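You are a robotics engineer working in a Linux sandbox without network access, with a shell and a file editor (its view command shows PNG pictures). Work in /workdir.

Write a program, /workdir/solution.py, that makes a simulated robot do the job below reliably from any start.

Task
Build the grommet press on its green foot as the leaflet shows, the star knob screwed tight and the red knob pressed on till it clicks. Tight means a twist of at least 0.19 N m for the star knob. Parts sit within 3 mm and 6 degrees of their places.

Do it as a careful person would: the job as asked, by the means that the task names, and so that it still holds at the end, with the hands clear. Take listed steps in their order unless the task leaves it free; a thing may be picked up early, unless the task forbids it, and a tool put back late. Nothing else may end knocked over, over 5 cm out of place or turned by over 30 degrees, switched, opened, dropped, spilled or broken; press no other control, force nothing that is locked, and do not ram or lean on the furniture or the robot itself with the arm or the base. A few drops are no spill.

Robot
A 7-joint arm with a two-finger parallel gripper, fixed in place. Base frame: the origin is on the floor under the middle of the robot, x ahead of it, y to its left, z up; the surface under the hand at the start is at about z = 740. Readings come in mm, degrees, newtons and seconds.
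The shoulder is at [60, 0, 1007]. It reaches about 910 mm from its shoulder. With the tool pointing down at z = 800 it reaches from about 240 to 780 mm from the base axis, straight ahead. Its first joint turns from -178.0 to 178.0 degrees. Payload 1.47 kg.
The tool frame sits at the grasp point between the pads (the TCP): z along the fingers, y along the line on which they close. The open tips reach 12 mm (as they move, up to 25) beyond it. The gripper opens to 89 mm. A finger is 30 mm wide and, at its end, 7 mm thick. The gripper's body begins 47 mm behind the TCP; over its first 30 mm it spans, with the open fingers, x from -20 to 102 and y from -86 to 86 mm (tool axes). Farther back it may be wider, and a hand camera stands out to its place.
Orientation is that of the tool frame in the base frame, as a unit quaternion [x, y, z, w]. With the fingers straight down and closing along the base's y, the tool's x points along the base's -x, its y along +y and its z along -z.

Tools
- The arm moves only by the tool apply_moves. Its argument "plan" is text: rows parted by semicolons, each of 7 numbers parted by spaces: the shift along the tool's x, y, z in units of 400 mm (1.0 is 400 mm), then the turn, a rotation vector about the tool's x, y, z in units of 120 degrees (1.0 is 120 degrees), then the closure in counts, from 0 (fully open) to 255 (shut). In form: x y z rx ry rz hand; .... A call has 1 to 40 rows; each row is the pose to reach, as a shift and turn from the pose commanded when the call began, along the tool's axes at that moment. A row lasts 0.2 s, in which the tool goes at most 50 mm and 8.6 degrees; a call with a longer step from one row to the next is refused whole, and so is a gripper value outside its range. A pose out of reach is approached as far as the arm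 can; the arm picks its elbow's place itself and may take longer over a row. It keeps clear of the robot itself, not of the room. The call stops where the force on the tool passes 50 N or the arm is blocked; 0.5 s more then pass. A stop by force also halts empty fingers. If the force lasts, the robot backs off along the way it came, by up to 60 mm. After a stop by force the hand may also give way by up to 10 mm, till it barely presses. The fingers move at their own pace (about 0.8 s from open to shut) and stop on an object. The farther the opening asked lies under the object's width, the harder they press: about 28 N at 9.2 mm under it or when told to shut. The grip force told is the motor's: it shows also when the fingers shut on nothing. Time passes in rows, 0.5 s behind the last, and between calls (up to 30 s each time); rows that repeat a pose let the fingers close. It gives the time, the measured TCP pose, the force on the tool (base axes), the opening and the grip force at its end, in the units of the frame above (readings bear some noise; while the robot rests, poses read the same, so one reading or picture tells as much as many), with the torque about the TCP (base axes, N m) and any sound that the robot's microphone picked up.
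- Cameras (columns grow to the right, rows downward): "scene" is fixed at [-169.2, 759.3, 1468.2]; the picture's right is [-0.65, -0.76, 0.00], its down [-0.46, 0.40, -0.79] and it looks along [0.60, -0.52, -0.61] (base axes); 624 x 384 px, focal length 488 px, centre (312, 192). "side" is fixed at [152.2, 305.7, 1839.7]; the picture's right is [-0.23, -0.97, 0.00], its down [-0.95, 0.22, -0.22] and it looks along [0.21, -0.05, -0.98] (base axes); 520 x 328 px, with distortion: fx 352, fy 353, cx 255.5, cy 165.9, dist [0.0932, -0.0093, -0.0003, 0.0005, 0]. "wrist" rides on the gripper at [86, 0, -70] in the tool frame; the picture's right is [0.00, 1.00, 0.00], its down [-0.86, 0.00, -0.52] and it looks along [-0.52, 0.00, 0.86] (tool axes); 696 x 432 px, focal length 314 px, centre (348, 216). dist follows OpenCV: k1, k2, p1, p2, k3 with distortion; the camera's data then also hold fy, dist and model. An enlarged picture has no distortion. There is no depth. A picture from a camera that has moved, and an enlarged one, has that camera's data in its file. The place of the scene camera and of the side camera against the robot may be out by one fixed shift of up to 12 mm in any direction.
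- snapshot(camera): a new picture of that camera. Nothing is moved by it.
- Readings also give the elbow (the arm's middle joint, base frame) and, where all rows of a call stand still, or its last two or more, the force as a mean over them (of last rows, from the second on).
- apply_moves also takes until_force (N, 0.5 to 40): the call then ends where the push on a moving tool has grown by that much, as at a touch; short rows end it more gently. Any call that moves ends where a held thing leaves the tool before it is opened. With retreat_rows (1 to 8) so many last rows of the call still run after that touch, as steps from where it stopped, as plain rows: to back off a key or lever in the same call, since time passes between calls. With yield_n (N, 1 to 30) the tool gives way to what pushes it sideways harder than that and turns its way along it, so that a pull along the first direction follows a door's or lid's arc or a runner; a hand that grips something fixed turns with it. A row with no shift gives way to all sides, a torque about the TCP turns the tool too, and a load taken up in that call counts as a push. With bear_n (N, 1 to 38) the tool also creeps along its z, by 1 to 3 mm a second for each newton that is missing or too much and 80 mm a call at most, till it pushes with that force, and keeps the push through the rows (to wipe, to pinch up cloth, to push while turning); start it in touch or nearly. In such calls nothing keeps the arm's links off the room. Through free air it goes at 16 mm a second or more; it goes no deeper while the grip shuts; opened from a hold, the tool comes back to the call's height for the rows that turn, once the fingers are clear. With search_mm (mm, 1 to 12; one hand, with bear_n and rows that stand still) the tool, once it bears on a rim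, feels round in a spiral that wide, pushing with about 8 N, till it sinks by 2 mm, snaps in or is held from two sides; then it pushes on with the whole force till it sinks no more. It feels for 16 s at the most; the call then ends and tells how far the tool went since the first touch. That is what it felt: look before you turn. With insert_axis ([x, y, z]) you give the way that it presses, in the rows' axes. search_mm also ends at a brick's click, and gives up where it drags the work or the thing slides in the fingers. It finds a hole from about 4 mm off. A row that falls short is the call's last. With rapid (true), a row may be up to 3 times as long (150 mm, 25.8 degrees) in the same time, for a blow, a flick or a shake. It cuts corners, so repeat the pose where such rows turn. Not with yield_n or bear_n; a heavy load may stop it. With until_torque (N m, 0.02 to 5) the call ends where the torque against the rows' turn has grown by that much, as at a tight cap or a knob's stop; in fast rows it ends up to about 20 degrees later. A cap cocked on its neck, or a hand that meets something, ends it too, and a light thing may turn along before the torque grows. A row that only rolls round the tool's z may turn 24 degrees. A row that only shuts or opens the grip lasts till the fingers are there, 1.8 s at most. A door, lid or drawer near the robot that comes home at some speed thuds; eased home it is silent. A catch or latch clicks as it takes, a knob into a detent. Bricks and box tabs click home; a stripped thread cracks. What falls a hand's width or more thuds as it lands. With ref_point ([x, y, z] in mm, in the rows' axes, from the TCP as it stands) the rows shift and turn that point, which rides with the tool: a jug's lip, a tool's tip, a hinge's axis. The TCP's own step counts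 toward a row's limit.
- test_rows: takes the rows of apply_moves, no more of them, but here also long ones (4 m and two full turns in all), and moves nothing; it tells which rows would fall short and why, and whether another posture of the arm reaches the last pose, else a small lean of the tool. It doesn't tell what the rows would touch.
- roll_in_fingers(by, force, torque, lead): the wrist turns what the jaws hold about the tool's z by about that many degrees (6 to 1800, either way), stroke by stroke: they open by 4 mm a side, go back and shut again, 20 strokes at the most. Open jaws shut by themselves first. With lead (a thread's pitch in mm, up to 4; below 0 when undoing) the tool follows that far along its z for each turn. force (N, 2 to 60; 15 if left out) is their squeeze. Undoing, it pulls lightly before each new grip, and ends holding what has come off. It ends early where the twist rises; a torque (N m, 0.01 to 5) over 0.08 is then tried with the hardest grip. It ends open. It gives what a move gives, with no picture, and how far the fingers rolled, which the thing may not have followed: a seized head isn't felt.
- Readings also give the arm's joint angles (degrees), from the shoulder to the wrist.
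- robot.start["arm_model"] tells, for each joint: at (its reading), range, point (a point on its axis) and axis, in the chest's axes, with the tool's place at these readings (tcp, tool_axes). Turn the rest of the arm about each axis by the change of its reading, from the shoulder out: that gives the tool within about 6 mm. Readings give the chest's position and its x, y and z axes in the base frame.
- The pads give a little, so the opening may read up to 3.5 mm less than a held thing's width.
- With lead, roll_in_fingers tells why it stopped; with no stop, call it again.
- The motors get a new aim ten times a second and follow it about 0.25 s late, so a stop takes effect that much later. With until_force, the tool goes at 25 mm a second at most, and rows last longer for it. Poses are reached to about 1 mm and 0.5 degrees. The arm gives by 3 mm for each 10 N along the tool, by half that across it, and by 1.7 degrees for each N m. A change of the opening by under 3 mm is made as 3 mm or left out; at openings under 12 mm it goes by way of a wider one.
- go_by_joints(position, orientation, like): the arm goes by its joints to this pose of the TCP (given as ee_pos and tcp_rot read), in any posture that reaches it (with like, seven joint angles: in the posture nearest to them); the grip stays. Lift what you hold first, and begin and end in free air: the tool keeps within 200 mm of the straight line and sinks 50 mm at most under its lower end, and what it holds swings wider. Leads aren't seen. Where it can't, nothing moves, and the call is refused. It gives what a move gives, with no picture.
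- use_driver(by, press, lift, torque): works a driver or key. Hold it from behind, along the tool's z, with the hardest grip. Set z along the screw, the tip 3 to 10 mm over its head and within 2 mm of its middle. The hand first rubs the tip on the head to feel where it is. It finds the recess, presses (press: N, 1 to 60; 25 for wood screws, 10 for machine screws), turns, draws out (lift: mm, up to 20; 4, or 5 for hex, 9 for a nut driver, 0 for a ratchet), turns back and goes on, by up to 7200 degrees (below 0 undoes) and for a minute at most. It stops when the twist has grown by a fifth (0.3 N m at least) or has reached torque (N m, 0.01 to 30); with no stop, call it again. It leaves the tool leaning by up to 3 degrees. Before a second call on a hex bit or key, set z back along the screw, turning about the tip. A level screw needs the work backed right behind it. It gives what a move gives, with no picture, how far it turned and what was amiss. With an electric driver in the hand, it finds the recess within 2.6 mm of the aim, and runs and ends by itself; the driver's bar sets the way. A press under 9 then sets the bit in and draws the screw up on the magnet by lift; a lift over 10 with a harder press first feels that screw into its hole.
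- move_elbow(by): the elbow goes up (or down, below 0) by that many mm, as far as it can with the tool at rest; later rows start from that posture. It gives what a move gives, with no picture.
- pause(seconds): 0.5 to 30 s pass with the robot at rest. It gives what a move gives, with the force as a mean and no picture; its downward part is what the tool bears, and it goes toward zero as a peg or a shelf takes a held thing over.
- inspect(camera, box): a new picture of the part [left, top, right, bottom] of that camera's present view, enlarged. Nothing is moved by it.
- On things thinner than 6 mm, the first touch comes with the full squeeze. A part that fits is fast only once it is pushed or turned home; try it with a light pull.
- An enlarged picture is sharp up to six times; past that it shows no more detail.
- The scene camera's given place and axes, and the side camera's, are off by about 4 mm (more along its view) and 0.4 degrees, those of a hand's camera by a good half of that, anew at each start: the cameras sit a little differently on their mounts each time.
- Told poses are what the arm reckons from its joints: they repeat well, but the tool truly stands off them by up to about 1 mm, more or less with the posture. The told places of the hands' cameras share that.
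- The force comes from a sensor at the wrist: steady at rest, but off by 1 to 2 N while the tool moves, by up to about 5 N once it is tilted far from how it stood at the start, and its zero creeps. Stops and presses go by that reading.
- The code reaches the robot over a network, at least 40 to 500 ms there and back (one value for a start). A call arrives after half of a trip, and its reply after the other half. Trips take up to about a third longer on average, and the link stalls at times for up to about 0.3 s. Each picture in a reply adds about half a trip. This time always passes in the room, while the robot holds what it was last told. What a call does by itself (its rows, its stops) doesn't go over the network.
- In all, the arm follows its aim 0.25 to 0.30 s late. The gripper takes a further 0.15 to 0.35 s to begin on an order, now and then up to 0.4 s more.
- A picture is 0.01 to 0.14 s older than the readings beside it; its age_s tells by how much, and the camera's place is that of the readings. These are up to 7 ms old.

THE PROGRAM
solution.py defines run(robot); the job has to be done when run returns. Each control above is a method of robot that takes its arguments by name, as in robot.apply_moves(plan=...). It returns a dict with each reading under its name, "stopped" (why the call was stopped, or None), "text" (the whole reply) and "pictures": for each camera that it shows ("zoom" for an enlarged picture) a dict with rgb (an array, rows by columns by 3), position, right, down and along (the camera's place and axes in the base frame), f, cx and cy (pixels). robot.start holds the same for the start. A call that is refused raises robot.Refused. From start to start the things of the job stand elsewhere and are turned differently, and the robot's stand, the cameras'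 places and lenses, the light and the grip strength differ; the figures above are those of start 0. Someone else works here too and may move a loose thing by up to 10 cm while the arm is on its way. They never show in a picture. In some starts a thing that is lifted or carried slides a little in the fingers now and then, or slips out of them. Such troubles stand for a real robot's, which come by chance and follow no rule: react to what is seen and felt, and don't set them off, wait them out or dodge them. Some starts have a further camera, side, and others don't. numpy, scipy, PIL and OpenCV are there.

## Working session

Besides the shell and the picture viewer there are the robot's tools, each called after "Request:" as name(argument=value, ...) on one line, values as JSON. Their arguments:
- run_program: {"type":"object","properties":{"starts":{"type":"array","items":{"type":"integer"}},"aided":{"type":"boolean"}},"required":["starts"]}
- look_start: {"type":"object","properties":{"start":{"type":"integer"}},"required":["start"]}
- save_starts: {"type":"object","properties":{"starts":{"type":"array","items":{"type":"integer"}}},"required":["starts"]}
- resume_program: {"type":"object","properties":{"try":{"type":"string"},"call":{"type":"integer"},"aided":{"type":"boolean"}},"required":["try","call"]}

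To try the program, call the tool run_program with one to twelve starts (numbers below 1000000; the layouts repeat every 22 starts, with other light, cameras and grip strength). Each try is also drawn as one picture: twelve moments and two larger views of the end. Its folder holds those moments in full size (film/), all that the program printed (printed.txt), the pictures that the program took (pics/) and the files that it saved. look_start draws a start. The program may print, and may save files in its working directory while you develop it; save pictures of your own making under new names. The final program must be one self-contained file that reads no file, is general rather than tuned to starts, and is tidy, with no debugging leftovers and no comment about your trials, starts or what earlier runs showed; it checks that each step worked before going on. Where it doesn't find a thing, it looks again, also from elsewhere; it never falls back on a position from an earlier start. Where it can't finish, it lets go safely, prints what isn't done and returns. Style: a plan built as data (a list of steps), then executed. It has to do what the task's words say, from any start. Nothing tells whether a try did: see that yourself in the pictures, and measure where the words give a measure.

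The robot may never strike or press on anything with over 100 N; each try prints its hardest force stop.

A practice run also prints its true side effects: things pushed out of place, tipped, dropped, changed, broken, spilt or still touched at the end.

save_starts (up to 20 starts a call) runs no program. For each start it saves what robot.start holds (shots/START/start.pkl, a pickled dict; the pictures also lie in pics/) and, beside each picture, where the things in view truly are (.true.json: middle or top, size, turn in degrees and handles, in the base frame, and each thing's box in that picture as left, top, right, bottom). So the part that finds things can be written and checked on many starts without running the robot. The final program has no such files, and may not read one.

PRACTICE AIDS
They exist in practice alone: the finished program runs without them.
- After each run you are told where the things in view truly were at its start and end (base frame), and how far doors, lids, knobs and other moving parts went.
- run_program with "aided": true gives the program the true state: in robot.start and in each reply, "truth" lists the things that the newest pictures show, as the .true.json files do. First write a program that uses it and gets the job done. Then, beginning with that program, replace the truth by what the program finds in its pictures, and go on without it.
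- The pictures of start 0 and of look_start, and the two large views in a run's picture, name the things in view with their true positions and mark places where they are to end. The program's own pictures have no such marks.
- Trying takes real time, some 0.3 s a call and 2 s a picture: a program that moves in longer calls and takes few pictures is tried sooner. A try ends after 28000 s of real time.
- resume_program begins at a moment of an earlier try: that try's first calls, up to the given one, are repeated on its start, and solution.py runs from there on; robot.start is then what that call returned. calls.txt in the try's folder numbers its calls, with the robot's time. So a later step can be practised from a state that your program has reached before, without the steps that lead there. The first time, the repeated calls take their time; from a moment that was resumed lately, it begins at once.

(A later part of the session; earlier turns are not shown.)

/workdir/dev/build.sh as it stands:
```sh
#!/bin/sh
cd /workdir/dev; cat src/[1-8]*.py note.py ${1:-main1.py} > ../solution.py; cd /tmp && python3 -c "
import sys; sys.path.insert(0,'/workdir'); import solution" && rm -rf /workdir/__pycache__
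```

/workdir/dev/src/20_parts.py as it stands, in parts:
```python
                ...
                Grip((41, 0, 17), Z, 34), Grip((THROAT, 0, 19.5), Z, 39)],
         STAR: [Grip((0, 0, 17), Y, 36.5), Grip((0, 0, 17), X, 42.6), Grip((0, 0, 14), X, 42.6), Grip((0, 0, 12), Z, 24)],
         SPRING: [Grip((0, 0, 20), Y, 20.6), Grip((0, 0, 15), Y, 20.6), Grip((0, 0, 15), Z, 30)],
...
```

```bash
cd /workdir/dev; cat src/50_bench.py src/55_planner.py
```

```text
# ---------------------------------------------------------------- looking with the hand's camera

class Eye:
    """The camera on the hand."""

    def __init__(self, arm):
        self.arm, self.mount = arm, np.eye(4)
        self.whole = View(arm.robot.snapshot(camera="wrist")["pictures"]["wrist"])
        self.seat = inverse(arm.pose) @ self.whole.told

    def look(self, point=None, radius=None):
        """A picture of all it sees, or enlarged to this radius round a point; the fingers are left out."""
        if point is None:
            picture = self.arm.robot.snapshot(camera="wrist")["pictures"]["wrist"]
        else:
            self.whole.pose = self.arm.pose @ self.seat @ self.mount
            size = np.array(self.whole.free.shape[::-1])
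            half = np.clip(radius * self.whole.scale(point) / size[1], 1 / 12, 1 / 2) * size
            middle = np.clip(self.whole.project(point), half, size - half)
            box = [int(round(value)) for value in (*(middle - half), *(middle + half))]
            picture = self.arm.robot.inspect(camera="wrist", box=box)["pictures"]["zoom"]
        view = View(picture, self.mount)
        view.cover(Hand(self.arm.opening), self.arm.pose)
        return view

    def station(self, at, facing):
        """A tool pose in reach that puts the camera about there, facing about that way."""
        roll = np.clip(wrap(facing + 180 - self.arm.bearing(at)), -155, 155)
        pose = tool_pose(at, roll + self.arm.bearing(at))
        return self.arm.within_reach(shifted(pose, at - apply(pose, self.seat[:3, 3])), 25)


class Bench:
    """Knows where the things stand."""

    # Camera places over the foot: along it, behind it, and the way to face (0 is towards its back).
    STATIONS = ((90, -40, 90), (150, -200, -35), (-150, -200, 35), (-90, -40, -90))
    OVERHEAD = TABLE + 410
    # The table top's middle and half sizes, in the frame of the site.
    TOP = (48, 0), (258, 548)

    def __init__(self, arm, eye):
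        self.arm, self.eye = arm, eye
        self.poses, self.surveys = {}, 0

    def go_high(self, pose):
        """Goes to a pose over everything that stands on the table."""
        here = self.arm.pose
        up = self.arm.within_reach(raised(here, max(0, min(pose[2, 3], TABLE + 300) - here[2, 3])))
        self.arm.move(up)
        self.arm.move(*self.arm.sweep(self.arm.pose, pose))

    def find_foot(self):
        """Finds the foot from afar, then goes over it and tells it from its picture in the leaflet."""
        ahead = np.append(520 * unit(self.arm.pose[:2, 3]), TABLE)
        views = [self.eye.look(), View(self.arm.robot.snapshot(camera="scene")["pictures"]["scene"])]
        guesses = [guess for some in (views, views[:1], views[1:])
                   for guess in Chart(some, ahead, 560).guesses(FOOT, FOOT.resting((0, 0, 0)), 180, 2)]
        for _, guess in sorted(guesses, key=lambda guess: -guess[0]):
            middle = apply(guess, FOOT.middle)
            self.go_high(self.eye.station(np.append(middle[:2] * 0.75, self.OVERHEAD), self.arm.bearing(middle)))
            view = self.eye.look()
            for _, near in Chart([view], middle, 200).guesses(FOOT, FOOT.resting((0, 0, 0)), 180, 2):
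                close = self.eye.look(apply(near, FOOT.middle), 110)
                ways = [nudged(FOOT, near, turn=(0, 0, turn)) for turn in (0, 180)]
                ways = [refine(FOOT, search(FOOT, pose, [close], (8, 8, 0, 0, 0, 7), 1.5), [close], (2, 2, 3, 0, 0, 2),
                               (3, 2, 1.2, 0.8)) for pose in ways]
                scores = [edge_score(FOOT, pose, [close], 0.4) for pose in ways]
                note("foot", scores)
                if max(scores) > 0.55:
                    best = ways[np.argmax(scores)]
                    return standing(*best[:2, 3], yaw_of(best))
        raise Trouble("the foot wasn't found")

    def calibrate(self, foot):
        """Views the foot from four sides, and fits its place together with the camera's mount."""
        views, seen = [], []
        middle = apply(foot, FOOT.middle)
        side = np.sign(self.arm.roll(self.arm.pose))
        for roll, height in ((135, 235), (45, 200), (-45, 235), (-135, 200)):
            self.go_high(tool_pose((*middle[:2], TABLE + height), side * roll + self.arm.bearing(middle)))
            views.append(self.eye.look(middle + 15 * UP, 70))
            pose = search(FOOT, foot, views[-1:], (9, 9, 0, 0, 0, 0), 1.0)
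            seen.append(refine(FOOT, pose, views[-1:], (3, 3, 4, 0, 0, 2), (2.5, 2, 1.5, 1, 0.6, 0.4)))
        foot = standing(*np.mean(seen, axis=0)[:2, 3], yaw_of(np.mean(seen, axis=0)))
        shift = np.mean([(foot - pose)[:3, 3] @ view.pose[:3, :3] for view, pose in zip(views, seen)], axis=0)
        for view in views:
            view.pose = view.pose @ frame(shift)
        foot = refine(FOOT, foot, views, (1, 1, 0, 0, 0, 1), mount_spread=(1, 1, 1, 0.15, 0.15, 0.15))
        note("calibrate", foot[:3, 3], yaw_of(foot), [edge_score(FOOT, foot, [view], 0.25) for view in views])
        if edge_score(FOOT, foot, views, 0.25) < 0.35:
            raise Trouble("the foot's edges didn't fit")
        self.poses[FOOT], self.eye.mount = foot, inverse(views[0].told) @ views[0].pose

    @property
    def site(self):
        """The frame under the foot's middle whose x points to the foot's back, away from the robot."""
        foot = self.poses[FOOT]
        middle = apply(foot, FOOT.middle)
        return standing(*middle[:2], yaw_of(foot) + 90 * np.sign(foot[:3, 1] @ (middle - self.arm.shoulder)))

    def overviews(self):
        """A chart from four places over the table, which differ from one time to the next."""
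        spread, swing = ((1, 0), (1.5, 20), (0.6, -20))[self.surveys % 3]
        stations = [self.eye.station(apply(self.site, (behind, spread * along, self.OVERHEAD - TABLE)),
                                     yaw_of(self.site) + facing + swing * np.sign(along))
                    for along, behind, facing in self.STATIONS]
        views = []
        for pose in sorted(stations, key=lambda pose: -self.arm.roll(pose) * np.sign(self.arm.roll(self.arm.pose))):
            self.go_high(pose)
            views.append(self.eye.look())
        self.surveys += 1
        return Chart(views, self.site[:3, 3], 620)

    def viewpoints(self, point):
        """Two tool poses from which the camera sees a point from different sides."""
        hand, points, options = Hand(self.arm.opening), self.points(), []
        for roll, height in product(span(150, 30), (300, 380)):
            facing = self.arm.bearing(point) + roll + 180
            pose = self.eye.station(apply(standing(*point[:2], facing), (-0.5 * height, 0, height)), facing)
            sight = unit(apply(pose, self.eye.seat[:3, 3]) - point)
            along = (points - point) @ sight
            aside = np.linalg.norm(points - point - along[:, None] * sight, axis=1)[along > 25].min(initial=40)
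            if hand.clearance(pose, points) > 25 and apply(inverse(self.site), pose[:3, 3])[0] < 170:
                options.append((aside - height / 20 - abs(roll - self.arm.roll(self.arm.pose)) / 40, roll, pose))
        options.sort(key=lambda option: -option[0])
        others = [option for option in options if 80 < abs(wrap(option[1] - options[0][1])) < 160]
        return [option[2] for option in options[:1] + others[:1]]

    def inside(self, points, margin=0.0):
        """Which of the points lie over the table top, or no farther than the margin beyond it."""
        return (np.abs(apply(inverse(self.site), points)[..., :2] - self.TOP[0]) < np.add(self.TOP[1], margin)).all(-1)

    def free_of_walls(self, points):
        """Whether the points keep off the wall behind the table and off what stands beside it."""
        near = apply(inverse(self.site), points)
        return near[:, 0].max() < 295 and np.abs(near[:, 1]).max() < 680

    def on_table(self, points):
        """Which of the points lie where a loose thing can be."""
        leaflet = apply(inverse(self.poses[LEAFLET]), points)
        return self.inside(points, 12) & ~((np.abs(leaflet[..., 0]) < 210) & (leaflet[..., 1] > 0))

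    def spot(self, chart, shape, turns, on_foot=False):
        """The places where the chart may show a thing, apart from all that is known."""
        steel = shape.tint == "steel"
        known = [(FITTINGS if other is FOOT and on_foot else other, pose) for other, pose in self.poses.items()
                 if steel or other is not LEAFLET]
        chart.leave_out(known, chart.cells[self.inside(chart.cells)][::7] if steel else None)
        return chart.finds(shape, turns, self.on_table)

    def survey(self):
        """Finds the leaflet, and the things as they stand at first; what it misses is looked for when it's needed."""
        chart = self.overviews()
        self.poses[LEAFLET] = chart.leaflet(self.site)
        for shape in (HOLDER, PALM, HEAD, RISER, STAR, SPRING):
            places = self.spot(chart, shape, [(0, 0, 0)])
            if places and shape is HOLDER:
                places = sorted(HOLDER.twins(places[0]), key=lambda pose: -chart.likeness(DIE, pose @ POCKETS[DIE])
                                - edge_score(RAM, pose @ POCKETS[RAM], chart.views, 0.8))
                self.poses.update({part: places[0] @ pocket for part, pocket in POCKETS.items()})
            if places:
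                self.poses[shape] = places[0]

    def take_stock(self, parts, seats):
        """Looks over the table again for the first of these parts, and for the others if they have moved.

        `seats` gives, for a part that may be on its seat, that pose and its depth.
        """
        self.poses.pop(parts[0], None)
        chart = self.overviews()
        for shape in (HOLDER, *parts):
            if shape in self.poses and edge_score(shape, self.poses[shape], chart.views, 0.8) < 0.3:
                note("gone", shape.name, edge_score(shape, self.poses[shape], chart.views, 0.8))
                del self.poses[shape]
        if HOLDER not in self.poses:
            self.poses.update(zip([HOLDER], self.spot(chart, HOLDER, [(0, 0, 0)])))
        for part in sorted(parts, key=lambda part: part.tint == "steel"):
            if part not in self.poses:
                sockets = seats.get(part, [])
                if part in POCKETS and HOLDER in self.poses:
                    sockets = sockets + [(pose @ POCKETS[part], 12) for pose in HOLDER.twins(self.poses[HOLDER])]
                self.locate(part, chart, sockets)

    def sightings(self, part, chart, sockets):
        """Looks closely at one place after the other where a part may be, and gives its best pose there with the score."""
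        for seat, depth in sockets:
            yield perched(part, seat, depth, self.look_round(part, apply(raised(seat, depth / 2), part.middle), depth / 2 + 8))
        for on_foot, count in ((False, 2), (True, 1)):
            for pose in self.spot(chart, part, RESTS[part], on_foot)[:count]:
                middle = apply(pose, part.middle)
                grounds = [0] + [height for shape, height in ((FOOT, 16), (HOLDER, 36)) if shape in self.poses
                                 and shape.depth(apply(inverse(self.poses[shape]), (*middle[:2], TABLE + 7))) > -5]
                yield settled(part, self.look_round(part, middle, 25), middle, grounds)

    def locate(self, part, chart, sockets):
        """Takes the first clear sighting of a part, or else the best fair one."""
        best, found = 0.42, {}
        for score, pose in self.sightings(part, chart, sockets):
            note("sighting", part.name, apply(pose, part.middle), "tilt", tilt_of(pose), "score", score, [keep(view, (part, pose)) for view in LAST])
            if score > best:
                best, found = score, {part: pose}
            if best > 0.53:
                break
        self.poses.update(found)

    def points(self, *but):
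        """Points on everything that stands on the table, but these things."""
        return np.vstack([apply(pose, shape.skin) for shape, pose in self.poses.items() if shape not in but])

    def look_at(self, shape, point, radius):
        """A close picture round a point, set up for fitting this thing."""
        view = self.eye.look(point, radius)
        view.others = [(other, pose) for other, pose in self.poses.items() if other is not shape
                       and np.linalg.norm(apply(pose, other.skin) - point, axis=1).min() < 60]
        return view

    def look_closely(self, shape, pose, margin):
        return self.look_at(shape, apply(pose, shape.middle), shape.radius + margin)

    def look_round(self, part, point, margin):
        """Close pictures round a point from two sides."""
        views = []
        for pose in self.viewpoints(point):
            self.go_high(pose)
            views.append(self.look_at(part, point, part.radius + margin))
        note(remember(views))
        return views


# ---------------------------------------------------------------- planning grasps and ways

# Where a part is to go: the poses to choose from, the height that the fingers must stay above,
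# how far the tool may lean there, and what a degree of that costs.
Goal = namedtuple("Goal", "poses floor lean fuss")
# The part's pose, the tool's pose in the part's frame, the part's width, and the opening to come with.
Grasp = namedtuple("Grasp", "merit pose hold width opening")


def bite_limit(pose, width, floor):
    """How far the fingertips may go on from this pose before a corner of theirs comes down to the floor."""
    return (pose[2, 3] - Hand.PAD * abs(pose[2, 0]) - (width / 2 + 16) * abs(pose[2, 1]) - floor) / -pose[2, 2]


def lean_of(pose):
    return 180 - tilt_of(pose)


def rise_over(part, pose, tool):
    """How far over this tool pose the fingertips are well above the part."""
    return apply(pose, part.corners)[:, 2].max() + 22 - apply(tool, [(x, 0, 25) for x in (-15, 15)])[:, 2].min()


def frees(part, pose, hold, hand):
    """Whether the open hand can rise from its hold without brushing the part."""
    tool, skin = pose @ hold, apply(pose, part.skin)
    return all(hand.clearance(raised(tool, by), skin, 3) > 2 for by in np.arange(0, rise_over(part, pose, tool), 12))


class Planner:
    """Chooses grasps and ways that keep the hand clear of what stands on the table."""

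    ROOMY, BITE, STEEPEST, NO_WAY = 16.0, 12.0, 61.0, -30.0

    def __init__(self, arm, bench):
        self.arm, self.bench = arm, bench

    def room(self, pose, hand, points, rise):
        """The merit of coming straight down to a tool pose: mostly the gap that it leaves to the points."""
        slack, roll = min(self.arm.slack(pose), self.arm.slack(raised(pose, rise))), abs(self.arm.roll(pose))
        corners = apply(pose, hand.corners)
        if slack < 4 or roll > self.arm.ROLL_LIMIT or corners[:, 2].min() < TABLE + 1 or not self.bench.free_of_walls(corners):
            return -99.0
        points = points[points[:, 2] > corners[:, 2].min() - 0.5]
        gap = min(hand.clearance(raised(pose, by), points, self.ROOMY) for by in np.linspace(0, rise, int(rise / 25) + 2))
        return gap - 4 * ramp(slack, 15, 4) - 6 * ramp(roll, 140, 172) - roll / 200 - 60 * (gap < 1.4)

    def near(self, part, pose):
        points = self.bench.points(part)
        return points[np.linalg.norm(points[:, :2] - pose[:2, 3], axis=1) < 330]

    def parking(self, part, turn):
        """A goal at a free spot within easy reach, for a part that is to rest turned so."""
        spots = apply(self.bench.site, grid(np.arange(-130, 101, 23), span(450, 25), [0]))
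        points = self.bench.points(part)[::3, :2]
        space = np.array([np.linalg.norm(points - spot[:2], axis=1).min() for spot in spots]) - part.radius
        reach = np.linalg.norm((spots - self.arm.shoulder)[:, :2], axis=1)
        far = np.linalg.norm((spots - self.bench.poses[part][:3, 3])[:, :2], axis=1)
        edge = ramp(apply(inverse(self.bench.site), spots)[:, 0], -60, -130)
        spot = spots[np.argmax(np.minimum(space, 110) - 150 * ramp(abs(reach - 460), 70, 200) - far / 12 - 15 * edge)]
        poses = [standing(*spot[:2], yaw) @ part.resting(turn) for yaw in range(0, 360, 30)]
        if tilt_of(poses[0]) > 5:
            poses = sorted(poses, key=lambda pose: -self.onward(part, pose))[:5]
        return Goal(poses, TABLE + 1.8, self.STEEPEST, 0.05)

    def onward(self, part, pose):
        """The room that a lying part leaves for the leaning grasp that will stand it up."""
        top = unit(pose[:3, 2] * [1, 1, 0])
        tool = tool_pose(apply(pose, part.middle) + 15 * top + 25 * UP, np.degrees(np.arctan2(-top[1], -top[0])), 55 * np.cross(UP, top))
        return self.room(tool, Hand(60), self.near(part, pose), 50)

    def destination(self, part, goal, hold, opening):
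        """The goal's pose that leaves the hand most room, with its merit."""
        hand, points = Hand(opening), self.near(part, goal.poses[0])
        return max(((self.room(pose @ hold, hand, points, 75), pose) for pose in goal.poses), key=lambda option: option[0])

    def holds(self, part, grips, goal):
        """The holds that suit the part both where it lies and at its goal, as grasps with their own merits."""
        points, found = self.bench.points(part), {}
        leans = [frame(turn=(0, lean, 0)) for lean in span(60, 5)]
        offsets = [frame((offset, 0, 0)) for offset in span(12, 3)]
        for grip, pose, side in product(grips, part.twins(self.bench.poses[part]), (1, -1)):
            middle, across = apply(pose, grip.at), side * pose[:3, :3] @ grip.axis
            if abs(across[2]) > 0.4 or abs(goal.poses[0][2, :3] @ grip.axis) > 0.2:
                continue
            down = unit(across[2] * across - UP)
            upright = frame(middle)
            upright[:3, :3] = np.column_stack([np.cross(across, down), across, down])
            under = points[(np.linalg.norm(points[:, :2] - middle[:2], axis=1) < 20) & (points[:, 2] < middle[2] - 3), 2]
            ground, carry = under.max(initial=TABLE) + 1.8, goal.poses[0] @ inverse(pose)
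            for lean in leans:
                first, last = lean_of(upright @ lean), lean_of(carry @ upright @ lean)
                if first > self.STEEPEST or last > goal.lean:
                    continue
                for offset in offsets:
                    here, aside = upright @ lean @ offset, abs(offset[0, 3])
                    bite = min(self.BITE, bite_limit(here, grip.width, ground), bite_limit(carry @ here, grip.width, goal.floor))
                    if bite >= 2 and (aside <= (first + last) / 5):
                        tool = here @ frame((0, 0, bite - Hand.tip(grip.width)))
                        merit = (1.5 * min(bite, 6) - aside / 4 - max(0, aside - 8) - 20 * abs(across[2])
                                 - first / 20 - goal.fuss * last)
                        found[(np.round(tool, 1) + 0).tobytes()] = Grasp(merit, pose, inverse(pose) @ tool, grip.width, None)
        return sorted(found.values(), key=lambda grasp: -grasp.merit)

    def grasp(self, part, grips, goal):
        """The grasp that leaves the hand most room both where the part lies and where it goes; None if none does."""
        points, best = self.near(part, self.bench.poses[part]), Grasp(self.NO_WAY, *[None] * 4)
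        hands, rooms = {grip.width + extra: Hand(grip.width + extra) for grip in grips for extra in (1.5, 8, 18)}, {}
        for grasp in self.holds(part, grips, goal):
            if grasp.merit + 1.1 * self.ROOMY <= best.merit:
                break
            tool = grasp.pose @ grasp.hold
            for opening, cost in ((grasp.width + 18, 0), (grasp.width + 8, 5)):
                here = self.room(tool, hands[opening], points, rise_over(part, grasp.pose, tool))
                if grasp.merit - cost + here + (here + self.ROOMY) / 20 <= best.merit:
                    continue
                key = opening, (np.round(grasp.hold, 1) + 0).tobytes()
                if key not in rooms:
                    clear = (hands[grasp.width + 1.5].clearance(grasp.hold, part.skin) > 0.2
                             and all(frees(part, pose, grasp.hold, hands[opening]) for pose in (grasp.pose, goal.poses[0])))
                    rooms[key] = self.destination(part, goal, grasp.hold, min(opening, grasp.width + 12))[0] if clear else -99.0
                merit = grasp.merit - cost + min(here, rooms[key]) + (here + rooms[key]) / 20
                if merit > best.merit:
                    best = grasp._replace(merit=merit, opening=opening)
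        note("grasp", part.name, *(["none"] if best.pose is None else [best.merit, "roll", self.arm.roll(best.pose @ best.hold), "lean", lean_of(best.pose @ best.hold), lean_of(goal.poses[0] @ best.hold), "to tilt", tilt_of(goal.poses[0]), "hold", best.hold[:3, 3], "width", best.width, best.opening, "slack", self.arm.slack(best.pose @ best.hold)]))
        return None if best.pose is None else best

    def clear_height(self, pose, hand, load, points):
        """The lowest height of the tool at which the hand and its load pass well clear of everything."""
        lowest = apply(pose, np.vstack([hand.corners, load]))[:, 2].min()
        for height in pose[2, 3] + TABLE - lowest + np.arange(22, 400, 12):
            there = raised(pose, height - pose[2, 3])
            hit = False
            if len(load):
                box = apply(inverse(there), points)
                hit = ((box > load.min(0) - 18) & (box < load.max(0) + 18)).all(1).any()
            if not hit and hand.clearance(there, points, 18.0) >= 18:
                break
        return height

    def way(self, goal, part=None, hold=None):
        """Poses up, across and down to a goal. A part is carried no higher than it takes to pass over what's on the way."""
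        hand, points = Hand(self.arm.opening), self.bench.points(part)
        load = np.zeros((0, 3)) if part is None else apply(inverse(hold), part.corners)
        poses = [self.arm.pose] + self.arm.sweep(self.arm.pose, goal)
        heights = np.array([self.clear_height(pose, hand, load, points) for pose in poses])
        if part is None:
            heights[:] = max(heights.max(), TABLE + 160, min(poses[0][2, 3], goal[2, 3]))
        else:
            foot = apply(self.bench.poses[FOOT], FOOT.skin)[:, :2]
            for index, pose in enumerate(poses):
                if np.linalg.norm(foot - apply(pose @ inverse(hold), part.middle)[:2], axis=1).min() < 45:
                    heights[index] = max(heights[index], goal[2, 3])
        way = []
        for index in range(1, len(poses)):
            height = heights[max(index - 2, 0):index + 2].max()
            for pose in poses[index - 1:index + 1]:
                pose = self.arm.within_reach(raised(pose, height - pose[2, 3]), 3)
                if not way or np.abs(pose - way[-1]).max() > 1e-3:
                    way.append(pose)
        return way + [goal]
```

```bash
cd /workdir/dev; cat src/60_build.py main1.py note.py t15.py show.py tools.py
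```

```text
# ---------------------------------------------------------------- handling parts

class Handler:
    """Picks parts up, carries them and puts them down."""

    def __init__(self, robot):
        self.arm = Arm(robot)
        self.bench = Bench(self.arm, Eye(self.arm))
        self.planner = Planner(self.arm, self.bench)
        self.poses = self.bench.poses
        self.part = self.grasp = None

    @property
    def hold(self):
        return self.grasp.hold

    @property
    def held(self):
        """The pose of the part in the hand."""
        return self.arm.pose @ inverse(self.hold)

    @property
    def loose(self):
        """The opening that lets the part go."""
        return min(self.grasp.opening, self.grasp.width + 12)

    def travel(self, goal):
        if self.part is None:
            self.arm.move(*self.planner.way(goal), step=45.0)
        else:
            self.arm.move(*self.planner.way(goal, self.part, self.hold), step=25.0)

    def measure(self, part, reach):
        """Corrects the pose of a resting part from a close picture."""
        view = self.bench.look_closely(part, self.poses[part], reach + 5)
        pose = slid(part, self.poses[part], [view], reach)
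        score = edge_score(part, pose, [view])
        note("measure", part.name, pose[:3, 3], yaw_of(pose), "moved", (pose - self.poses[part])[:3, 3], "score", score, keep(view, (part, pose)))
        if score < 0.35:
            raise Trouble(f"the {part.name} isn't where it was seen")
        self.poses[part] = pose
        return pose

    def take(self, part, grasp):
        """Goes to a part and closes the fingers on it."""
        arm, rise = self.arm, rise_over(part, grasp.pose, grasp.pose @ grasp.hold)
        self.travel(raised(grasp.pose @ grasp.hold, rise))
        arm.grip(grasp.opening)
        tool = part.twin_like(self.measure(part, 7), grasp.pose) @ grasp.hold
        arm.lower(tool, rise - 9, rise - 18)
        if arm.feel(tool, 5) and arm.pose[2, 3] > tool[2, 3] + 2:
            raise Trouble(f"the fingers met something beside the {part.name}")
        pose = self.measure(part, 2)
        width = arm.grip(0)
        planned = part.twin_like(pose, grasp.pose) @ grasp.hold
        miss = inverse(planned) @ arm.pose
        note("width", width, "miss", miss[:3, 3], turn_of(miss), state(arm))
        if abs(width - grasp.width) > 3:
            raise Trouble(f"the fingers didn't close on the {part.name}")
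        hold = inverse(pose) @ planned @ frame(miss[:3, 3] * (X + Z), turn_of(miss) * Y)
        self.part, self.grasp = part, grasp._replace(hold=hold)

    def pick(self, part, grasp):
        self.take(part, grasp)
        standing_in = self.poses[part][2, 3] - TABLE
        if self.arm.feel(raised(self.arm.pose, 8 + (max(0, 36 - standing_in) if part in POCKETS and standing_in > 3 else 0)), 25):
            raise Trouble(f"the {part.name} didn't come free")

    def check_hold(self):
        """Measures how the part sits in the fingers, where it may have slid down and swung."""
        part, pose, tool = self.part, self.held, self.arm.pose
        view = self.bench.look_closely(part, raised(pose, -3), 10)
        view.others = []
        across = unit(tool[:3, 1] * (X + Y))
        axes = np.column_stack([np.cross(across, UP), across, UP])
        shape = part.about(apply(self.hold, (0, 0, Hand.tip(self.arm.opening) - 6)))
        spread = (0.4, 0.4, 0.7, 0.2, 0.5, 0.5 if part.yaws(pose) else 0)
        found = [fitted(shape, pose, [view], (0, 0.5, 1.5, 0, 0, 0), 0.5, axes, spread),
                 fitted(shape, raised(pose, -6), [view], (0, 0.5, 7, 0, 0, 0), 0.5, axes, spread),
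                 fitted(shape, raised(pose, -5), [view], (5, 0, 8, 0, 15, 0), 0.8, axes, spread)]
        scores = [edge_score(part, pose, [view]) for pose in found]
        best = found[np.argmax(scores - np.array([0, 0.03, 0.18]))]
        note("in hand", part.name, [np.append((apply(p, shape.middle) - apply(pose, shape.middle)) @ axes, turn_of(p @ inverse(pose)) @ across) for p in found], scores, keep(view, (part, best)))
        if max(scores) < 0.3:
            raise Trouble(f"the {part.name} sits askew in the fingers")
        self.grasp = self.grasp._replace(hold=inverse(best) @ tool)

    def release(self):
        part, pose, opening = self.part, self.held, self.loose
        self.part = self.grasp = None
        self.arm.grip(opening)
        self.arm.feel(raised(self.arm.pose, rise_over(part, pose, self.arm.pose)), 8)

    def put_down(self, goal, checked=True):
        place = self.planner.destination(self.part, goal, self.hold, self.loose)[1]
        self.travel(raised(place @ self.hold, 22))
        if checked:
            self.check_hold()
            self.arm.lower(place @ self.hold, 12, 5)
        touched = self.arm.feel(raised(place @ self.hold, -5), 4, step=2.0)
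        note("put down", self.part.name, touched, (self.held - place)[:3, 3], apply(place, self.part.middle), state(self.arm))
        self.poses[self.part] = place
        self.release()

    def relay(self, part):
        """Takes a part to a free spot, and turns it as near to upright as one grasp allows."""
        for turn in RESTS[part]:
            goal = self.planner.parking(part, turn)
            grasp = self.planner.grasp(part, GRIPS[part], goal)
            if grasp:
                self.pick(part, grasp)
                return self.put_down(goal)
        raise Trouble(f"there's no room to take the {part.name}")

    def stand_back(self):
        """Takes the empty hand up, clear of everything."""
        arm = self.arm
        if arm.pose[2, 3] < TABLE + 215:
            arm.feel(arm.within_reach(raised(arm.pose, 30), 0), 12)
            self.travel(arm.within_reach(tool_pose((*arm.pose[:2, 3], TABLE + 230), yaw_and_lean(arm.pose)[0])))
        arm.untwist()

    def let_go(self):
        """Puts down whatever the hand still holds, and stands back."""
        arm = self.arm
        try:
            if self.part is not None and arm.grip(0) > 6 and not arm.feel(raised(arm.pose, 20), 25):
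                self.poses[self.part] = self.held
                self.put_down(self.planner.parking(self.part, turn_of(self.held)), checked=False)
        except Trouble as trouble:
            print(f"While putting a part down: {trouble}.")
        self.part = self.grasp = None
        if arm.closure == 255 and arm.opening > 6:
            arm.grip(arm.opening + 10)
        self.stand_back()


# ---------------------------------------------------------------- building

# `at`: the part's place on the thing that takes it; `depth`: how far it slides in; `left`: how much of that is left
# to `finish`; `push`: the force to slide it with; `floor`: how far down the seated part the fingers may reach;
# `lean`: how far the tool may lean meanwhile.
Step = namedtuple("Step", "part onto at depth left push floor lean finish")


class Builder(Handler):
    """Fits the parts, step by step."""

    HOVER, SEATED = 24.0, 2.5

    def seat(self, step):
        seat = self.poses[step.onto] @ frame(step.at)
        return Goal(step.part.twins(seat), seat[2, 3] + step.floor, step.lean, 0.5)

    def check_target(self, step, seat):
        """The seat, corrected by a picture of the thing that takes the part."""
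        onto, pose = step.onto.about((0, 0, 17)), self.poses[step.onto]
        self.poses[self.part] = self.held
        view = self.bench.look_at(step.onto, seat[:3, 3] + min(step.depth, 60) * UP, 70 if step.onto is FOOT else 50)
        view.cover(self.part, self.held)
        found = refine(onto, pose, [view], (0.7, 0.7, 0.4, 0, 0, 0.5 if onto.period else 0), (1.8, 1.2, 0.8, 0.5, 0.35, 0.25))
        score = edge_score(onto, found, [view])
        note("target", onto.name, (found @ inverse(pose) @ seat - seat)[:3, 3], yaw_of(found) - yaw_of(pose), score, keep(view, (onto, found)))
        return found @ inverse(pose) @ seat if score > 0.35 else seat

    def bring(self, step):
        """Carries the part over its seat and lines it up there; gives the seat."""
        seat = self.planner.destination(step.part, self.seat(step), self.hold, self.loose)[1]
        self.travel(raised(seat @ self.hold, step.depth + self.HOVER))
        self.check_hold()
        seat = self.check_target(step, seat)
        self.arm.lower(seat @ self.hold, step.depth + 14, step.depth + 5)
        return seat

    def insert(self, step, seat):
        """Slides the part down to its seat, feeling round for the way where it catches on a rim."""
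        arm, aim = self.arm, raised(seat @ self.hold, step.left - 4)
        for _ in range(5):
            before = arm.pose[2, 3]
            arm.feel(aim, step.push)
            note("inserted", (inverse(seat) @ self.held)[:3, 3], turn_of(inverse(seat) @ self.held), state(arm), (arm.reading["stopped"] or "")[:40], arm.reading.get("heard"))
            if (self.held - seat)[2, 3] < step.left + self.SEATED:
                return
            if before - arm.pose[2, 3] < 2:
                arm.grope()
                note("groped", (inverse(seat) @ self.held)[:3, 3], arm.reading["stopped"])
            aim = raised(arm.pose, aim[2, 3] - arm.pose[2, 3])
        raise Trouble(f"the {step.part.name} didn't go on")

    def screw(self, step):
        """Turns the star knob down its thread until it is tight."""
        if self.part is None:
            grasp = self.planner.grasp(STAR, GRIPS[STAR][:1], self.seat(step))
            if grasp is None:
                raise Trouble("there's no room to turn the star knob")
            self.take(STAR, grasp)
        for _ in range(5):
            stopped = self.arm.call("roll_in_fingers", by=1440, force=20, torque=0.3, lead=1.5)
            note("screw", state(self.arm), extra(self.arm.reading))
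            if stopped:
                break
        self.release()
        if "torque asked for" not in (stopped or ""):
            raise Trouble("the star knob didn't come tight")

    def click(self, step):
        """Presses on the red knob with the shut fingertips until it snaps."""
        arm = self.arm
        if self.part is not None:
            self.release()
        top = apply(self.poses[PALM], (0, 0, PALM.height + Hand.tip(0)))
        pressing = tool_pose(top, yaw_and_lean(arm.pose)[0] if abs(arm.roll(arm.pose)) < 60 else arm.bearing(top))
        self.travel(raised(pressing, 25))
        arm.grip(0)
        arm.lower(pressing, 12, 6)
        for force in (22, 32, 40, 40):
            if "snap" not in arm.heard:
                arm.feel(raised(pressing, -20), force, step=1.0)
                note("click", force, (arm.pose - pressing)[:3, 3], state(arm), arm.reading.get("heard"), (arm.reading["stopped"] or "")[:40])
        arm.move(raised(pressing, 25))
        arm.grip(60)
        if "snap" not in arm.heard:
            raise Trouble("the red knob didn't click")

    def check_seat(self, step):
        """Makes sure from a picture that the part sits where it should."""
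        part = step.part
        seat = part.twin_like(self.seat(step).poses[0], self.poses[part])
        view = self.bench.look_closely(part, seat, 12)
        score, pose = perched(part, seat, 10, [view])
        note("seated", part.name, (inverse(seat) @ pose)[:3, 3], turn_of(inverse(seat) @ pose), score, keep(view, (part, pose)))
        if score < 0.35 or not self.is_on(step, pose, 0):
            raise Trouble(f"the {part.name} isn't on its seat")
        self.poses[part] = seat @ frame(turn=turn_of(inverse(seat) @ pose) * Z)

    def is_on(self, step, pose, short):
        """Whether a part at this pose is on its seat, or short of it by no more than so much."""
        gap = inverse(step.part.twin_like(self.seat(step).poses[0], pose)) @ pose
        return np.hypot(*gap[:2, 3]) < 2.5 and abs(gap[2, 3] - short / 2) < self.SEATED + short / 2 and np.linalg.norm(turn_of(gap)) < 5

    def advance(self, step):
        """Fits a part, or else moves it to where it can be taken for fitting; tells whether it is fitted."""
        part = step.part
        if part not in self.poses:
            raise Trouble(f"the {part.name} wasn't found")
        if not self.is_on(step, self.poses[part], step.left):
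            self.arm.heard = ""
            grasp = self.planner.grasp(part, GRIPS[part][:1], self.seat(step))
            if grasp is None:
                self.relay(part)
                return False
            self.pick(part, grasp)
            seat = self.bring(step)
            self.insert(step, seat)
            self.poses[part] = seat
            if not step.finish:
                self.release()
        elif not step.finish:
            return True
        if step.finish:
            step.finish(self, step)
        self.check_seat(step)
        return True

    def build(self, todo):
        """Works through the steps, taking each off the list once it is done."""
        tries, lost = 0, False
        while todo and tries < 14:
            step = todo[0]
            try:
                if FOOT not in self.poses:
                    self.bench.calibrate(self.bench.find_foot())
                    self.arm.untwist()
                if LEAFLET not in self.poses:
                    self.bench.survey()
                elif lost:
                    self.let_go()
                    self.bench.take_stock([later.part for later in todo], {step.part: [(self.seat(step).poses[0], step.depth)]})
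                lost, tries = False, tries + 1
                self.stand_back()
                note("==", step.part.name, state(self.arm))
                if self.advance(step):
                    print(f"The {step.part.name} is fitted.")
                    todo.pop(0)
                    tries = 0
            except Trouble as trouble:
                print(f"Trouble: {trouble}.")
                note("TROUBLE", trouble, state(self.arm))
                lost, tries = True, tries + 1


PLAN = (Step(DIE, FOOT, (THROAT, 0, 18), depth=14, left=0, push=16, floor=15.8, lean=12, finish=None),
        Step(RISER, FOOT, (0, 0, 16), depth=114, left=0, push=14, floor=48, lean=3, finish=None),
        Step(HEAD, FOOT, (0, 0, 80), depth=50, left=0, push=12, floor=6, lean=12, finish=None),
        Step(STAR, FOOT, (0, 0, 114), depth=16, left=9, push=10, floor=6, lean=3, finish=Builder.screw),
        Step(SPRING, HEAD, (THROAT, 0, 34), depth=5, left=0, push=6, floor=8, lean=22, finish=None),
        Step(RAM, HEAD, (THROAT, 0, -18), depth=82, left=0, push=10, floor=60, lean=22, finish=None),
        Step(PALM, RAM, (0, 0, 87.5), depth=14.5, left=2, push=4, floor=4, lean=22, finish=Builder.click))


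def run(robot):
    builder, todo = Builder(robot), list(PLAN)
    builder.build(todo)
    try:
        builder.let_go()
    except Trouble as trouble:
        print(f"While standing back: {trouble}.")
    print(f"Not done: the {', the '.join(step.part.name for step in todo)}." if todo else "The press is built.")


import pickle, time
np.set_printoptions(precision=2, suppress=True, linewidth=200)
LOG = open('log.txt', 'w')
KEPT = []
def note(*a):
    def f(x):
        if isinstance(x, (float, np.floating)): return '%.2f' % x
        if isinstance(x, (list, tuple)): return '[' + ' '.join(f(y) for y in x) + ']'
        return str(x)
    print(*[f(x) for x in a], file=LOG, flush=True)
def pack(v): return dict(png=cv2.imencode('.png',v.rgb)[1], pose=v.pose, f=v.f, centre=v.centre, free=cv2.imencode('.png',v.free)[1])
def keep(view, *items):
    KEPT.append(dict(view=pack(view), items=[(s.name, p) for s, p in items]))
    pickle.dump(KEPT[-1], open('kept%03d.pkl' % (len(KEPT) - 1), 'wb'))
    return 'k%d' % (len(KEPT) - 1)
def state(arm):
    r = arm.reading
    return 't=%.0f at %s F %s T %s op %.1f gf %.0f j %s' % (r['clock'], np.array(r['ee_pos']), np.array(r.get('mean force', r['ft_force'])), np.array(r['wrist_torque']), r['opening'], r['grip_force'], np.round(r['joint angles']).astype(int))
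def extra(r): return {k: v for k, v in r.items() if k not in ('truth','pictures','text','clock','ee_pos','tcp_rot','ft_force','wrist_torque','opening','grip_force','joint angles','elbow','chest position','chest axes','mean force',"joints allow a turn about the tool's z of")}
LAST = []
def remember(views): LAST[:] = views; return 'looked round'
from tools import *
S=load(60); from S import *
import time
S.note=lambda *a: print('   ',*[('%.1f'%x if isinstance(x,float) else x) for x in a])
np.set_printoptions(precision=1,suppress=True,linewidth=150)
st=pickle.load(open(glob.glob('/workdir/shots/*/start.pkl')[0],'rb'))
class R: start=st
arm=Arm(R); b=Bench(arm,None); pl=Planner(arm,b)
d=pickle.load(open('/workdir/runs/011_start8/drops.pkl','rb'))
for s in (FOOT,HOLDER,LEAFLET): b.poses[s]=d['poses'][s.name]
bd=Builder.__new__(Builder); bd.arm,bd.bench,bd.planner,bd.poses=arm,b,pl,b.poses
for step in PLAN:
    part=step.part
    if len(sys.argv)>1 and part.name.split()[0] not in sys.argv[1:]: b.poses[part]=bd.seat(step).poses[0]; continue
    for turn in RESTS[part]:
        b.poses[part]=standing(480,-180,40)@part.resting(turn); print(part.name,turn)
        for hop in range(5):
            t0=time.time()
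            if pl.grasp(part,GRIPS[part][:1],bd.seat(step)): break
            for t in RESTS[part]:
                goal=pl.parking(part,t); g=pl.grasp(part,GRIPS[part],goal)
                if g: break
            else: print('STUCK'); break
            b.poses[part]=pl.destination(part,goal,g.hold,g.width+12)[1]; print('    %.1fs'%(time.time()-t0))
    b.poses[part]=bd.seat(step).poses[0]
from tools import *
S=load(50)
names={s.name:s for s in vars(S).values() if isinstance(s,S.Shape)}
ims=[]; todo=[]
for a in sys.argv[1:]:
    if '_start' in a: run=a
    else: todo.append((run,int(a)))
for run,k in todo:
    d=pickle.load(open(f'/workdir/runs/{run}/kept{k:03d}.pkl','rb')); v=unpack(S,d['view'])
    im=draw(v,[(names[n],p) for n,p in d['items']]); cv2.putText(im,f'{run[4:]} k{k}',(5,25),0,0.8,(0,255,255),2); ims.append(im)
n=len(ims); sheet(ims,1 if n<2 else 2 if n<=6 else 3 if n<=12 else 4,'/workdir/tmp/a.png',None if n<=6 else (464,288) if n<=12 else (348,216))
import sys, glob, pickle, types, numpy as np, cv2
def load(upto=99):
    m=types.ModuleType('S'); src=''.join(open(f).read() for f in sorted(glob.glob('/workdir/dev/src/*.py')) if int(f.split('/')[-1][:2])<=upto)
    open('/tmp/S_src.py','w').write(src); sys.modules['S']=m
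    exec(compile(src,'/tmp/S_src.py','exec'),m.__dict__); return m
def draw(view,items,scale=1.0,cols=((0,255,255),(255,0,255),(255,128,0),(0,255,0),(0,0,255),(255,255,0),(255,255,255)),gamma=0.8):
    im=(255*(view.rgb[:,:,::-1]/255.)**gamma).astype(np.uint8)
    im=cv2.resize(im,None,fx=scale,fy=scale,interpolation=cv2.INTER_CUBIC)
    for i,(sh,pose) in enumerate(items):
        _,px,_=view.edges(sh,pose)
        for u in px: cv2.circle(im,tuple(np.round(((u+.5)*scale-.5)*8).astype(int)),7,cols[i%len(cols)],-1,cv2.LINE_AA,3)
    return im
def sheet(ims,cols,path,size=None):
    if size: ims=[cv2.resize(i,size,interpolation=cv2.INTER_AREA) for i in ims]
    while len(ims)%cols: ims=ims+[np.zeros_like(ims[0])]
    cv2.imwrite(path,np.vstack([np.hstack(ims[i:i+cols]) for i in range(0,len(ims),cols)]))
def unpack(S,d):
    P=d['pose']; v=S.View(dict(rgb=cv2.imdecode(d['png'],1),f=d['f'],cx=d['centre'][0]+.5,cy=d['centre'][1]+.5,position=P[:3,3],right=P[:3,0],down=P[:3,1],along=P[:3,2]))
    v.free=cv2.imdecode(d['free'],0); return v
```

```bash
cd /workdir/dev; sed -i 's/Grip((0, 0, 17), Y, 36.5)/Grip((0, 0, 17), Y, 37.5)/' src/20_parts.py; time python3 t15.py 2>&1 | cut -c1-170
```

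```text
die (0, 0, 0)
    grasp die 25.2 roll 3.2 lean 0.0 0.0 to tilt 0.0 hold [ 0.   0.  41.1] width 22 40 slack 266.9
die (0, 65, 0)
    grasp die none
    grasp die 23.1 roll 53.4 lean 20.0 45.0 to tilt 0.0 hold [-13.4   0.   34.4] width 22 40 slack 215.2
    0.2s
    grasp die 25.2 roll -5.1 lean 0.0 0.0 to tilt 0.0 hold [ 0.   0.  41.1] width 22 40 slack 260.1
die (0, 90, 0)
    grasp die none
    grasp die 17.0 roll 49.8 lean 30.0 60.0 to tilt 0.0 hold [-20.6   0.   29.4] width 22 40 slack 187.0
    0.2s
    grasp die 25.2 roll -5.1 lean 0.0 0.0 to tilt 0.0 hold [ 0.   0.  41.1] width 22 40 slack 260.1
die (0, 159, 0)
    grasp die none
    grasp die none
    grasp die none
    grasp die 18.6 roll 57.3 lean 10.0 59.0 to tilt 90.0 hold [-17.9   0.    5.2] width 22 40 slack 239.5
    0.6s
    grasp die none
    grasp die 18.3 roll 111.0 lean 55.0 35.0 to tilt 0.0 hold [-18.3   0.   31.5] width 22 40 slack 218.9
    0.2s
    grasp die 25.2 roll 7.0 lean 0.0 0.0 to tilt 0.0 hold [ 0.   0.  41.1] width 22 40 slack 264.2
die (0, 180, 0)
    grasp die none
    grasp die none
    grasp die none
    grasp die none
    grasp die 25.5 roll 3.6 lean 10.0 11.0 to tilt 159.0 hold [-3.2 -0.  -0.7] width 22 40 slack 220.9
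    1.1s
    grasp die none
    grasp die none
    grasp die none
    grasp die 18.8 roll -15.9 lean 60.0 9.0 to tilt 90.0 hold [-18.4   0.    5.5] width 22 40 slack 41.0
    0.6s
    grasp die none
    grasp die 18.8 roll -15.3 lean 55.0 35.0 to tilt 0.0 hold [-18.3   0.   31.5] width 22 40 slack 49.2
    0.2s
    grasp die 25.2 roll 6.0 lean 0.0 0.0 to tilt 0.0 hold [ 0.   0.  41.1] width 22 40 slack 248.7
riser (0, 0, 0)
    grasp riser 13.8 roll -26.8 lean 0.0 0.0 to tilt 0.0 hold [-0.  -0.  72.8] width 32 50 slack 264.4
riser (0, 90, 0)
    grasp riser none
    grasp riser 21.9 roll 46.9 lean 35.0 55.0 to tilt 0.0 hold [15.   0.  66.5] width 32 50 slack 159.7
    0.2s
    grasp riser 13.8 roll -3.9 lean 0.0 0.0 to tilt 0.0 hold [ 0.   0.  72.8] width 32 50 slack 253.4
head (0, 0, 0)
    grasp head 26.2 roll 63.1 lean 0.0 0.0 to tilt 0.0 hold [41.   0.  31.3] width 22 40 slack 267.3
head (0, -90, 0)
    grasp head none
    grasp head 21.6 roll -87.3 lean 60.0 30.0 to tilt 0.0 hold [88.   0.  30.9] width 36 54 slack 218.2
    0.2s
    grasp head 26.1 roll -5.2 lean 0.0 0.0 to tilt 0.0 hold [41.   0.  31.3] width 22 40 slack 261.6
head (90, 0, 0)
    grasp head none
    grasp head none
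    grasp head 21.8 roll 45.8 lean 35.0 55.0 to tilt 90.0 hold [88.8 12.6 19.5] width 39 57 slack 149.6
    0.3s
    grasp head none
    grasp head 21.7 roll 84.8 lean 55.0 35.0 to tilt 0.0 hold [89.7  0.  30.9] width 36 54 slack 179.6
    0.2s
    grasp head 26.2 roll -5.1 lean 0.0 0.0 to tilt 0.0 hold [41.   0.  31.3] width 22 40 slack 259.4
head (-90, 0, 0)
    grasp head none
    grasp head none
    grasp head 21.8 roll 45.8 lean 35.0 55.0 to tilt 90.0 hold [ 88.8 -12.6  19.5] width 39 57 slack 149.6
    0.3s
    grasp head none
    grasp head 21.6 roll -89.1 lean 55.0 35.0 to tilt 0.0 hold [89.7  0.  30.9] width 36 54 slack 208.2
    0.2s
    grasp head 26.2 roll 1.6 lean 0.0 0.0 to tilt 0.0 hold [41.  -0.  31.3] width 22 40 slack 256.0
head (0, 183.5, 0)
    grasp head none
    grasp head none
    grasp head 21.8 roll 84.9 lean 30.0 56.5 to tilt 90.0 hold [87.   0.   6.5] width 36 54 slack 219.4
    0.4s
    grasp head none
    grasp head 21.8 roll -58.3 lean 55.0 35.0 to tilt 0.0 hold [89.7  0.  30.9] width 36 54 slack 147.5
    0.2s
    grasp head 26.2 roll -3.6 lean 0.0 0.0 to tilt 0.0 hold [41.  -0.  31.3] width 22 40 slack 227.9
star knob (0, 0, 0)
    grasp star knob 26.5 roll 3.2 lean 0.0 0.0 to tilt 0.0 hold [ 0.   0.  30.5] width 37.5 55.5 slack 266.9
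star knob (50, 0, 0)
    grasp star knob none
    grasp star knob 24.0 roll -20.2 lean 35.0 15.0 to tilt 0.0 hold [ 0.  -3.5 29.9] width 42.6 60.6 slack 115.3
    0.4s
    grasp star knob 26.5 roll 22.0 lean 0.0 0.0 to tilt 0.0 hold [ 0.   0.  30.5] width 37.5 55.5 slack 264.2
star knob (90, 0, 0)
    grasp star knob none
    grasp star knob 21.2 roll -20.0 lean 35.0 55.0 to tilt 0.0 hold [ -0.  -11.2  28.5] width 42.6 60.6 slack 110.6
    0.3s
    grasp star knob 26.5 roll 22.0 lean 0.0 0.0 to tilt 0.0 hold [ 0.   0.  30.5] width 37.5 55.5 slack 264.2
star knob (180, 0, 0)
    grasp star knob none
    grasp star knob none
    grasp star knob none
    grasp star knob 17.3 roll -48.5 lean 60.0 30.0 to tilt 90.0 hold [ 0.  11.7 -3.2] width 42.6 60.6 slack 85.1
    0.4s
    grasp star knob none
    grasp star knob 22.0 roll -15.4 lean 55.0 35.0 to tilt 0.0 hold [ 0.  -9.3 30.2] width 42.6 60.6 slack 47.9
    0.2s
    grasp star knob 26.5 roll 22.0 lean 0.0 0.0 to tilt 0.0 hold [ 0.   0.  30.5] width 37.5 55.5 slack 264.2
spring (0, 0, 0)
    grasp spring 26.6 roll 3.2 lean 0.0 0.0 to tilt 0.0 hold [ 0.   0.  33.4] width 20.6 38.6 slack 266.9
spring (0, 90, 0)
    grasp spring none
    grasp spring 15.8 roll 49.9 lean 30.0 60.0 to tilt 0.0 hold [-21.4   0.   28.9] width 20.6 38.6 slack 187.7
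    0.2s
    grasp spring 26.6 roll -5.1 lean 0.0 0.0 to tilt 0.0 hold [ 0.   0.  33.4] width 20.6 38.6 slack 260.4
ram (0, 0, 0)
    grasp ram 17.9 roll 3.2 lean 0.0 0.0 to tilt 0.0 hold [ 0.   0.  98.2] width 24 42 slack 260.1
ram (0, 86.5, 0)
    grasp ram none
    grasp ram 20.5 roll 48.0 lean 30.0 56.5 to tilt 0.0 hold [-19.    0.   90.4] width 24 42 slack 171.4
    0.2s
    grasp ram 17.9 roll -1.1 lean 0.0 0.0 to tilt 0.0 hold [ 0.  -0.  98.2] width 24 42 slack 261.9
red knob (0, 0, 0)
    grasp red knob 26.6 roll 3.2 lean 0.0 0.0 to tilt 0.0 hold [ 0.   0.  32.7] width 44 62 slack 266.9
red knob (0, 58, 0)
    grasp red knob 17.1 roll -133.9 lean 45.0 13.0 to tilt 0.0 hold [-2.6  0.  32.4] width 44 62 slack 147.7
red knob (0, 90, 0)
    grasp red knob none
    grasp red knob 21.9 roll 47.2 lean 40.0 50.0 to tilt 0.0 hold [-11.8   0.   28.9] width 44 62 slack 161.4
    0.3s
    grasp red knob 26.6 roll -3.9 lean 0.0 0.0 to tilt 0.0 hold [ 0.  -0.  32.7] width 44 62 slack 253.4
red knob (0, 180, 0)
    grasp red knob none
    grasp red knob none
    grasp red knob none
    grasp red knob 20.6 roll 6.0 lean 55.0 35.0 to tilt 90.0 hold [-9.7 -0.   4.9] width 44 62 slack 55.6
    5.8s
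    grasp red knob none
    grasp red knob 22.0 roll -15.1 lean 55.0 35.0 to tilt 0.0 hold [-7.8  0.  30.1] width 44 62 slack 52.4
    0.5s
    grasp red knob 26.6 roll 6.0 lean 0.0 0.0 to tilt 0.0 hold [ 0.   0.  32.7] width 44 62 slack 249.0
real	0m20.127s
user	0m20.018s
sys	0m0.236s
```

```bash
cd /workdir/dev; ./build.sh main1.py
```

```text
(no output)
```

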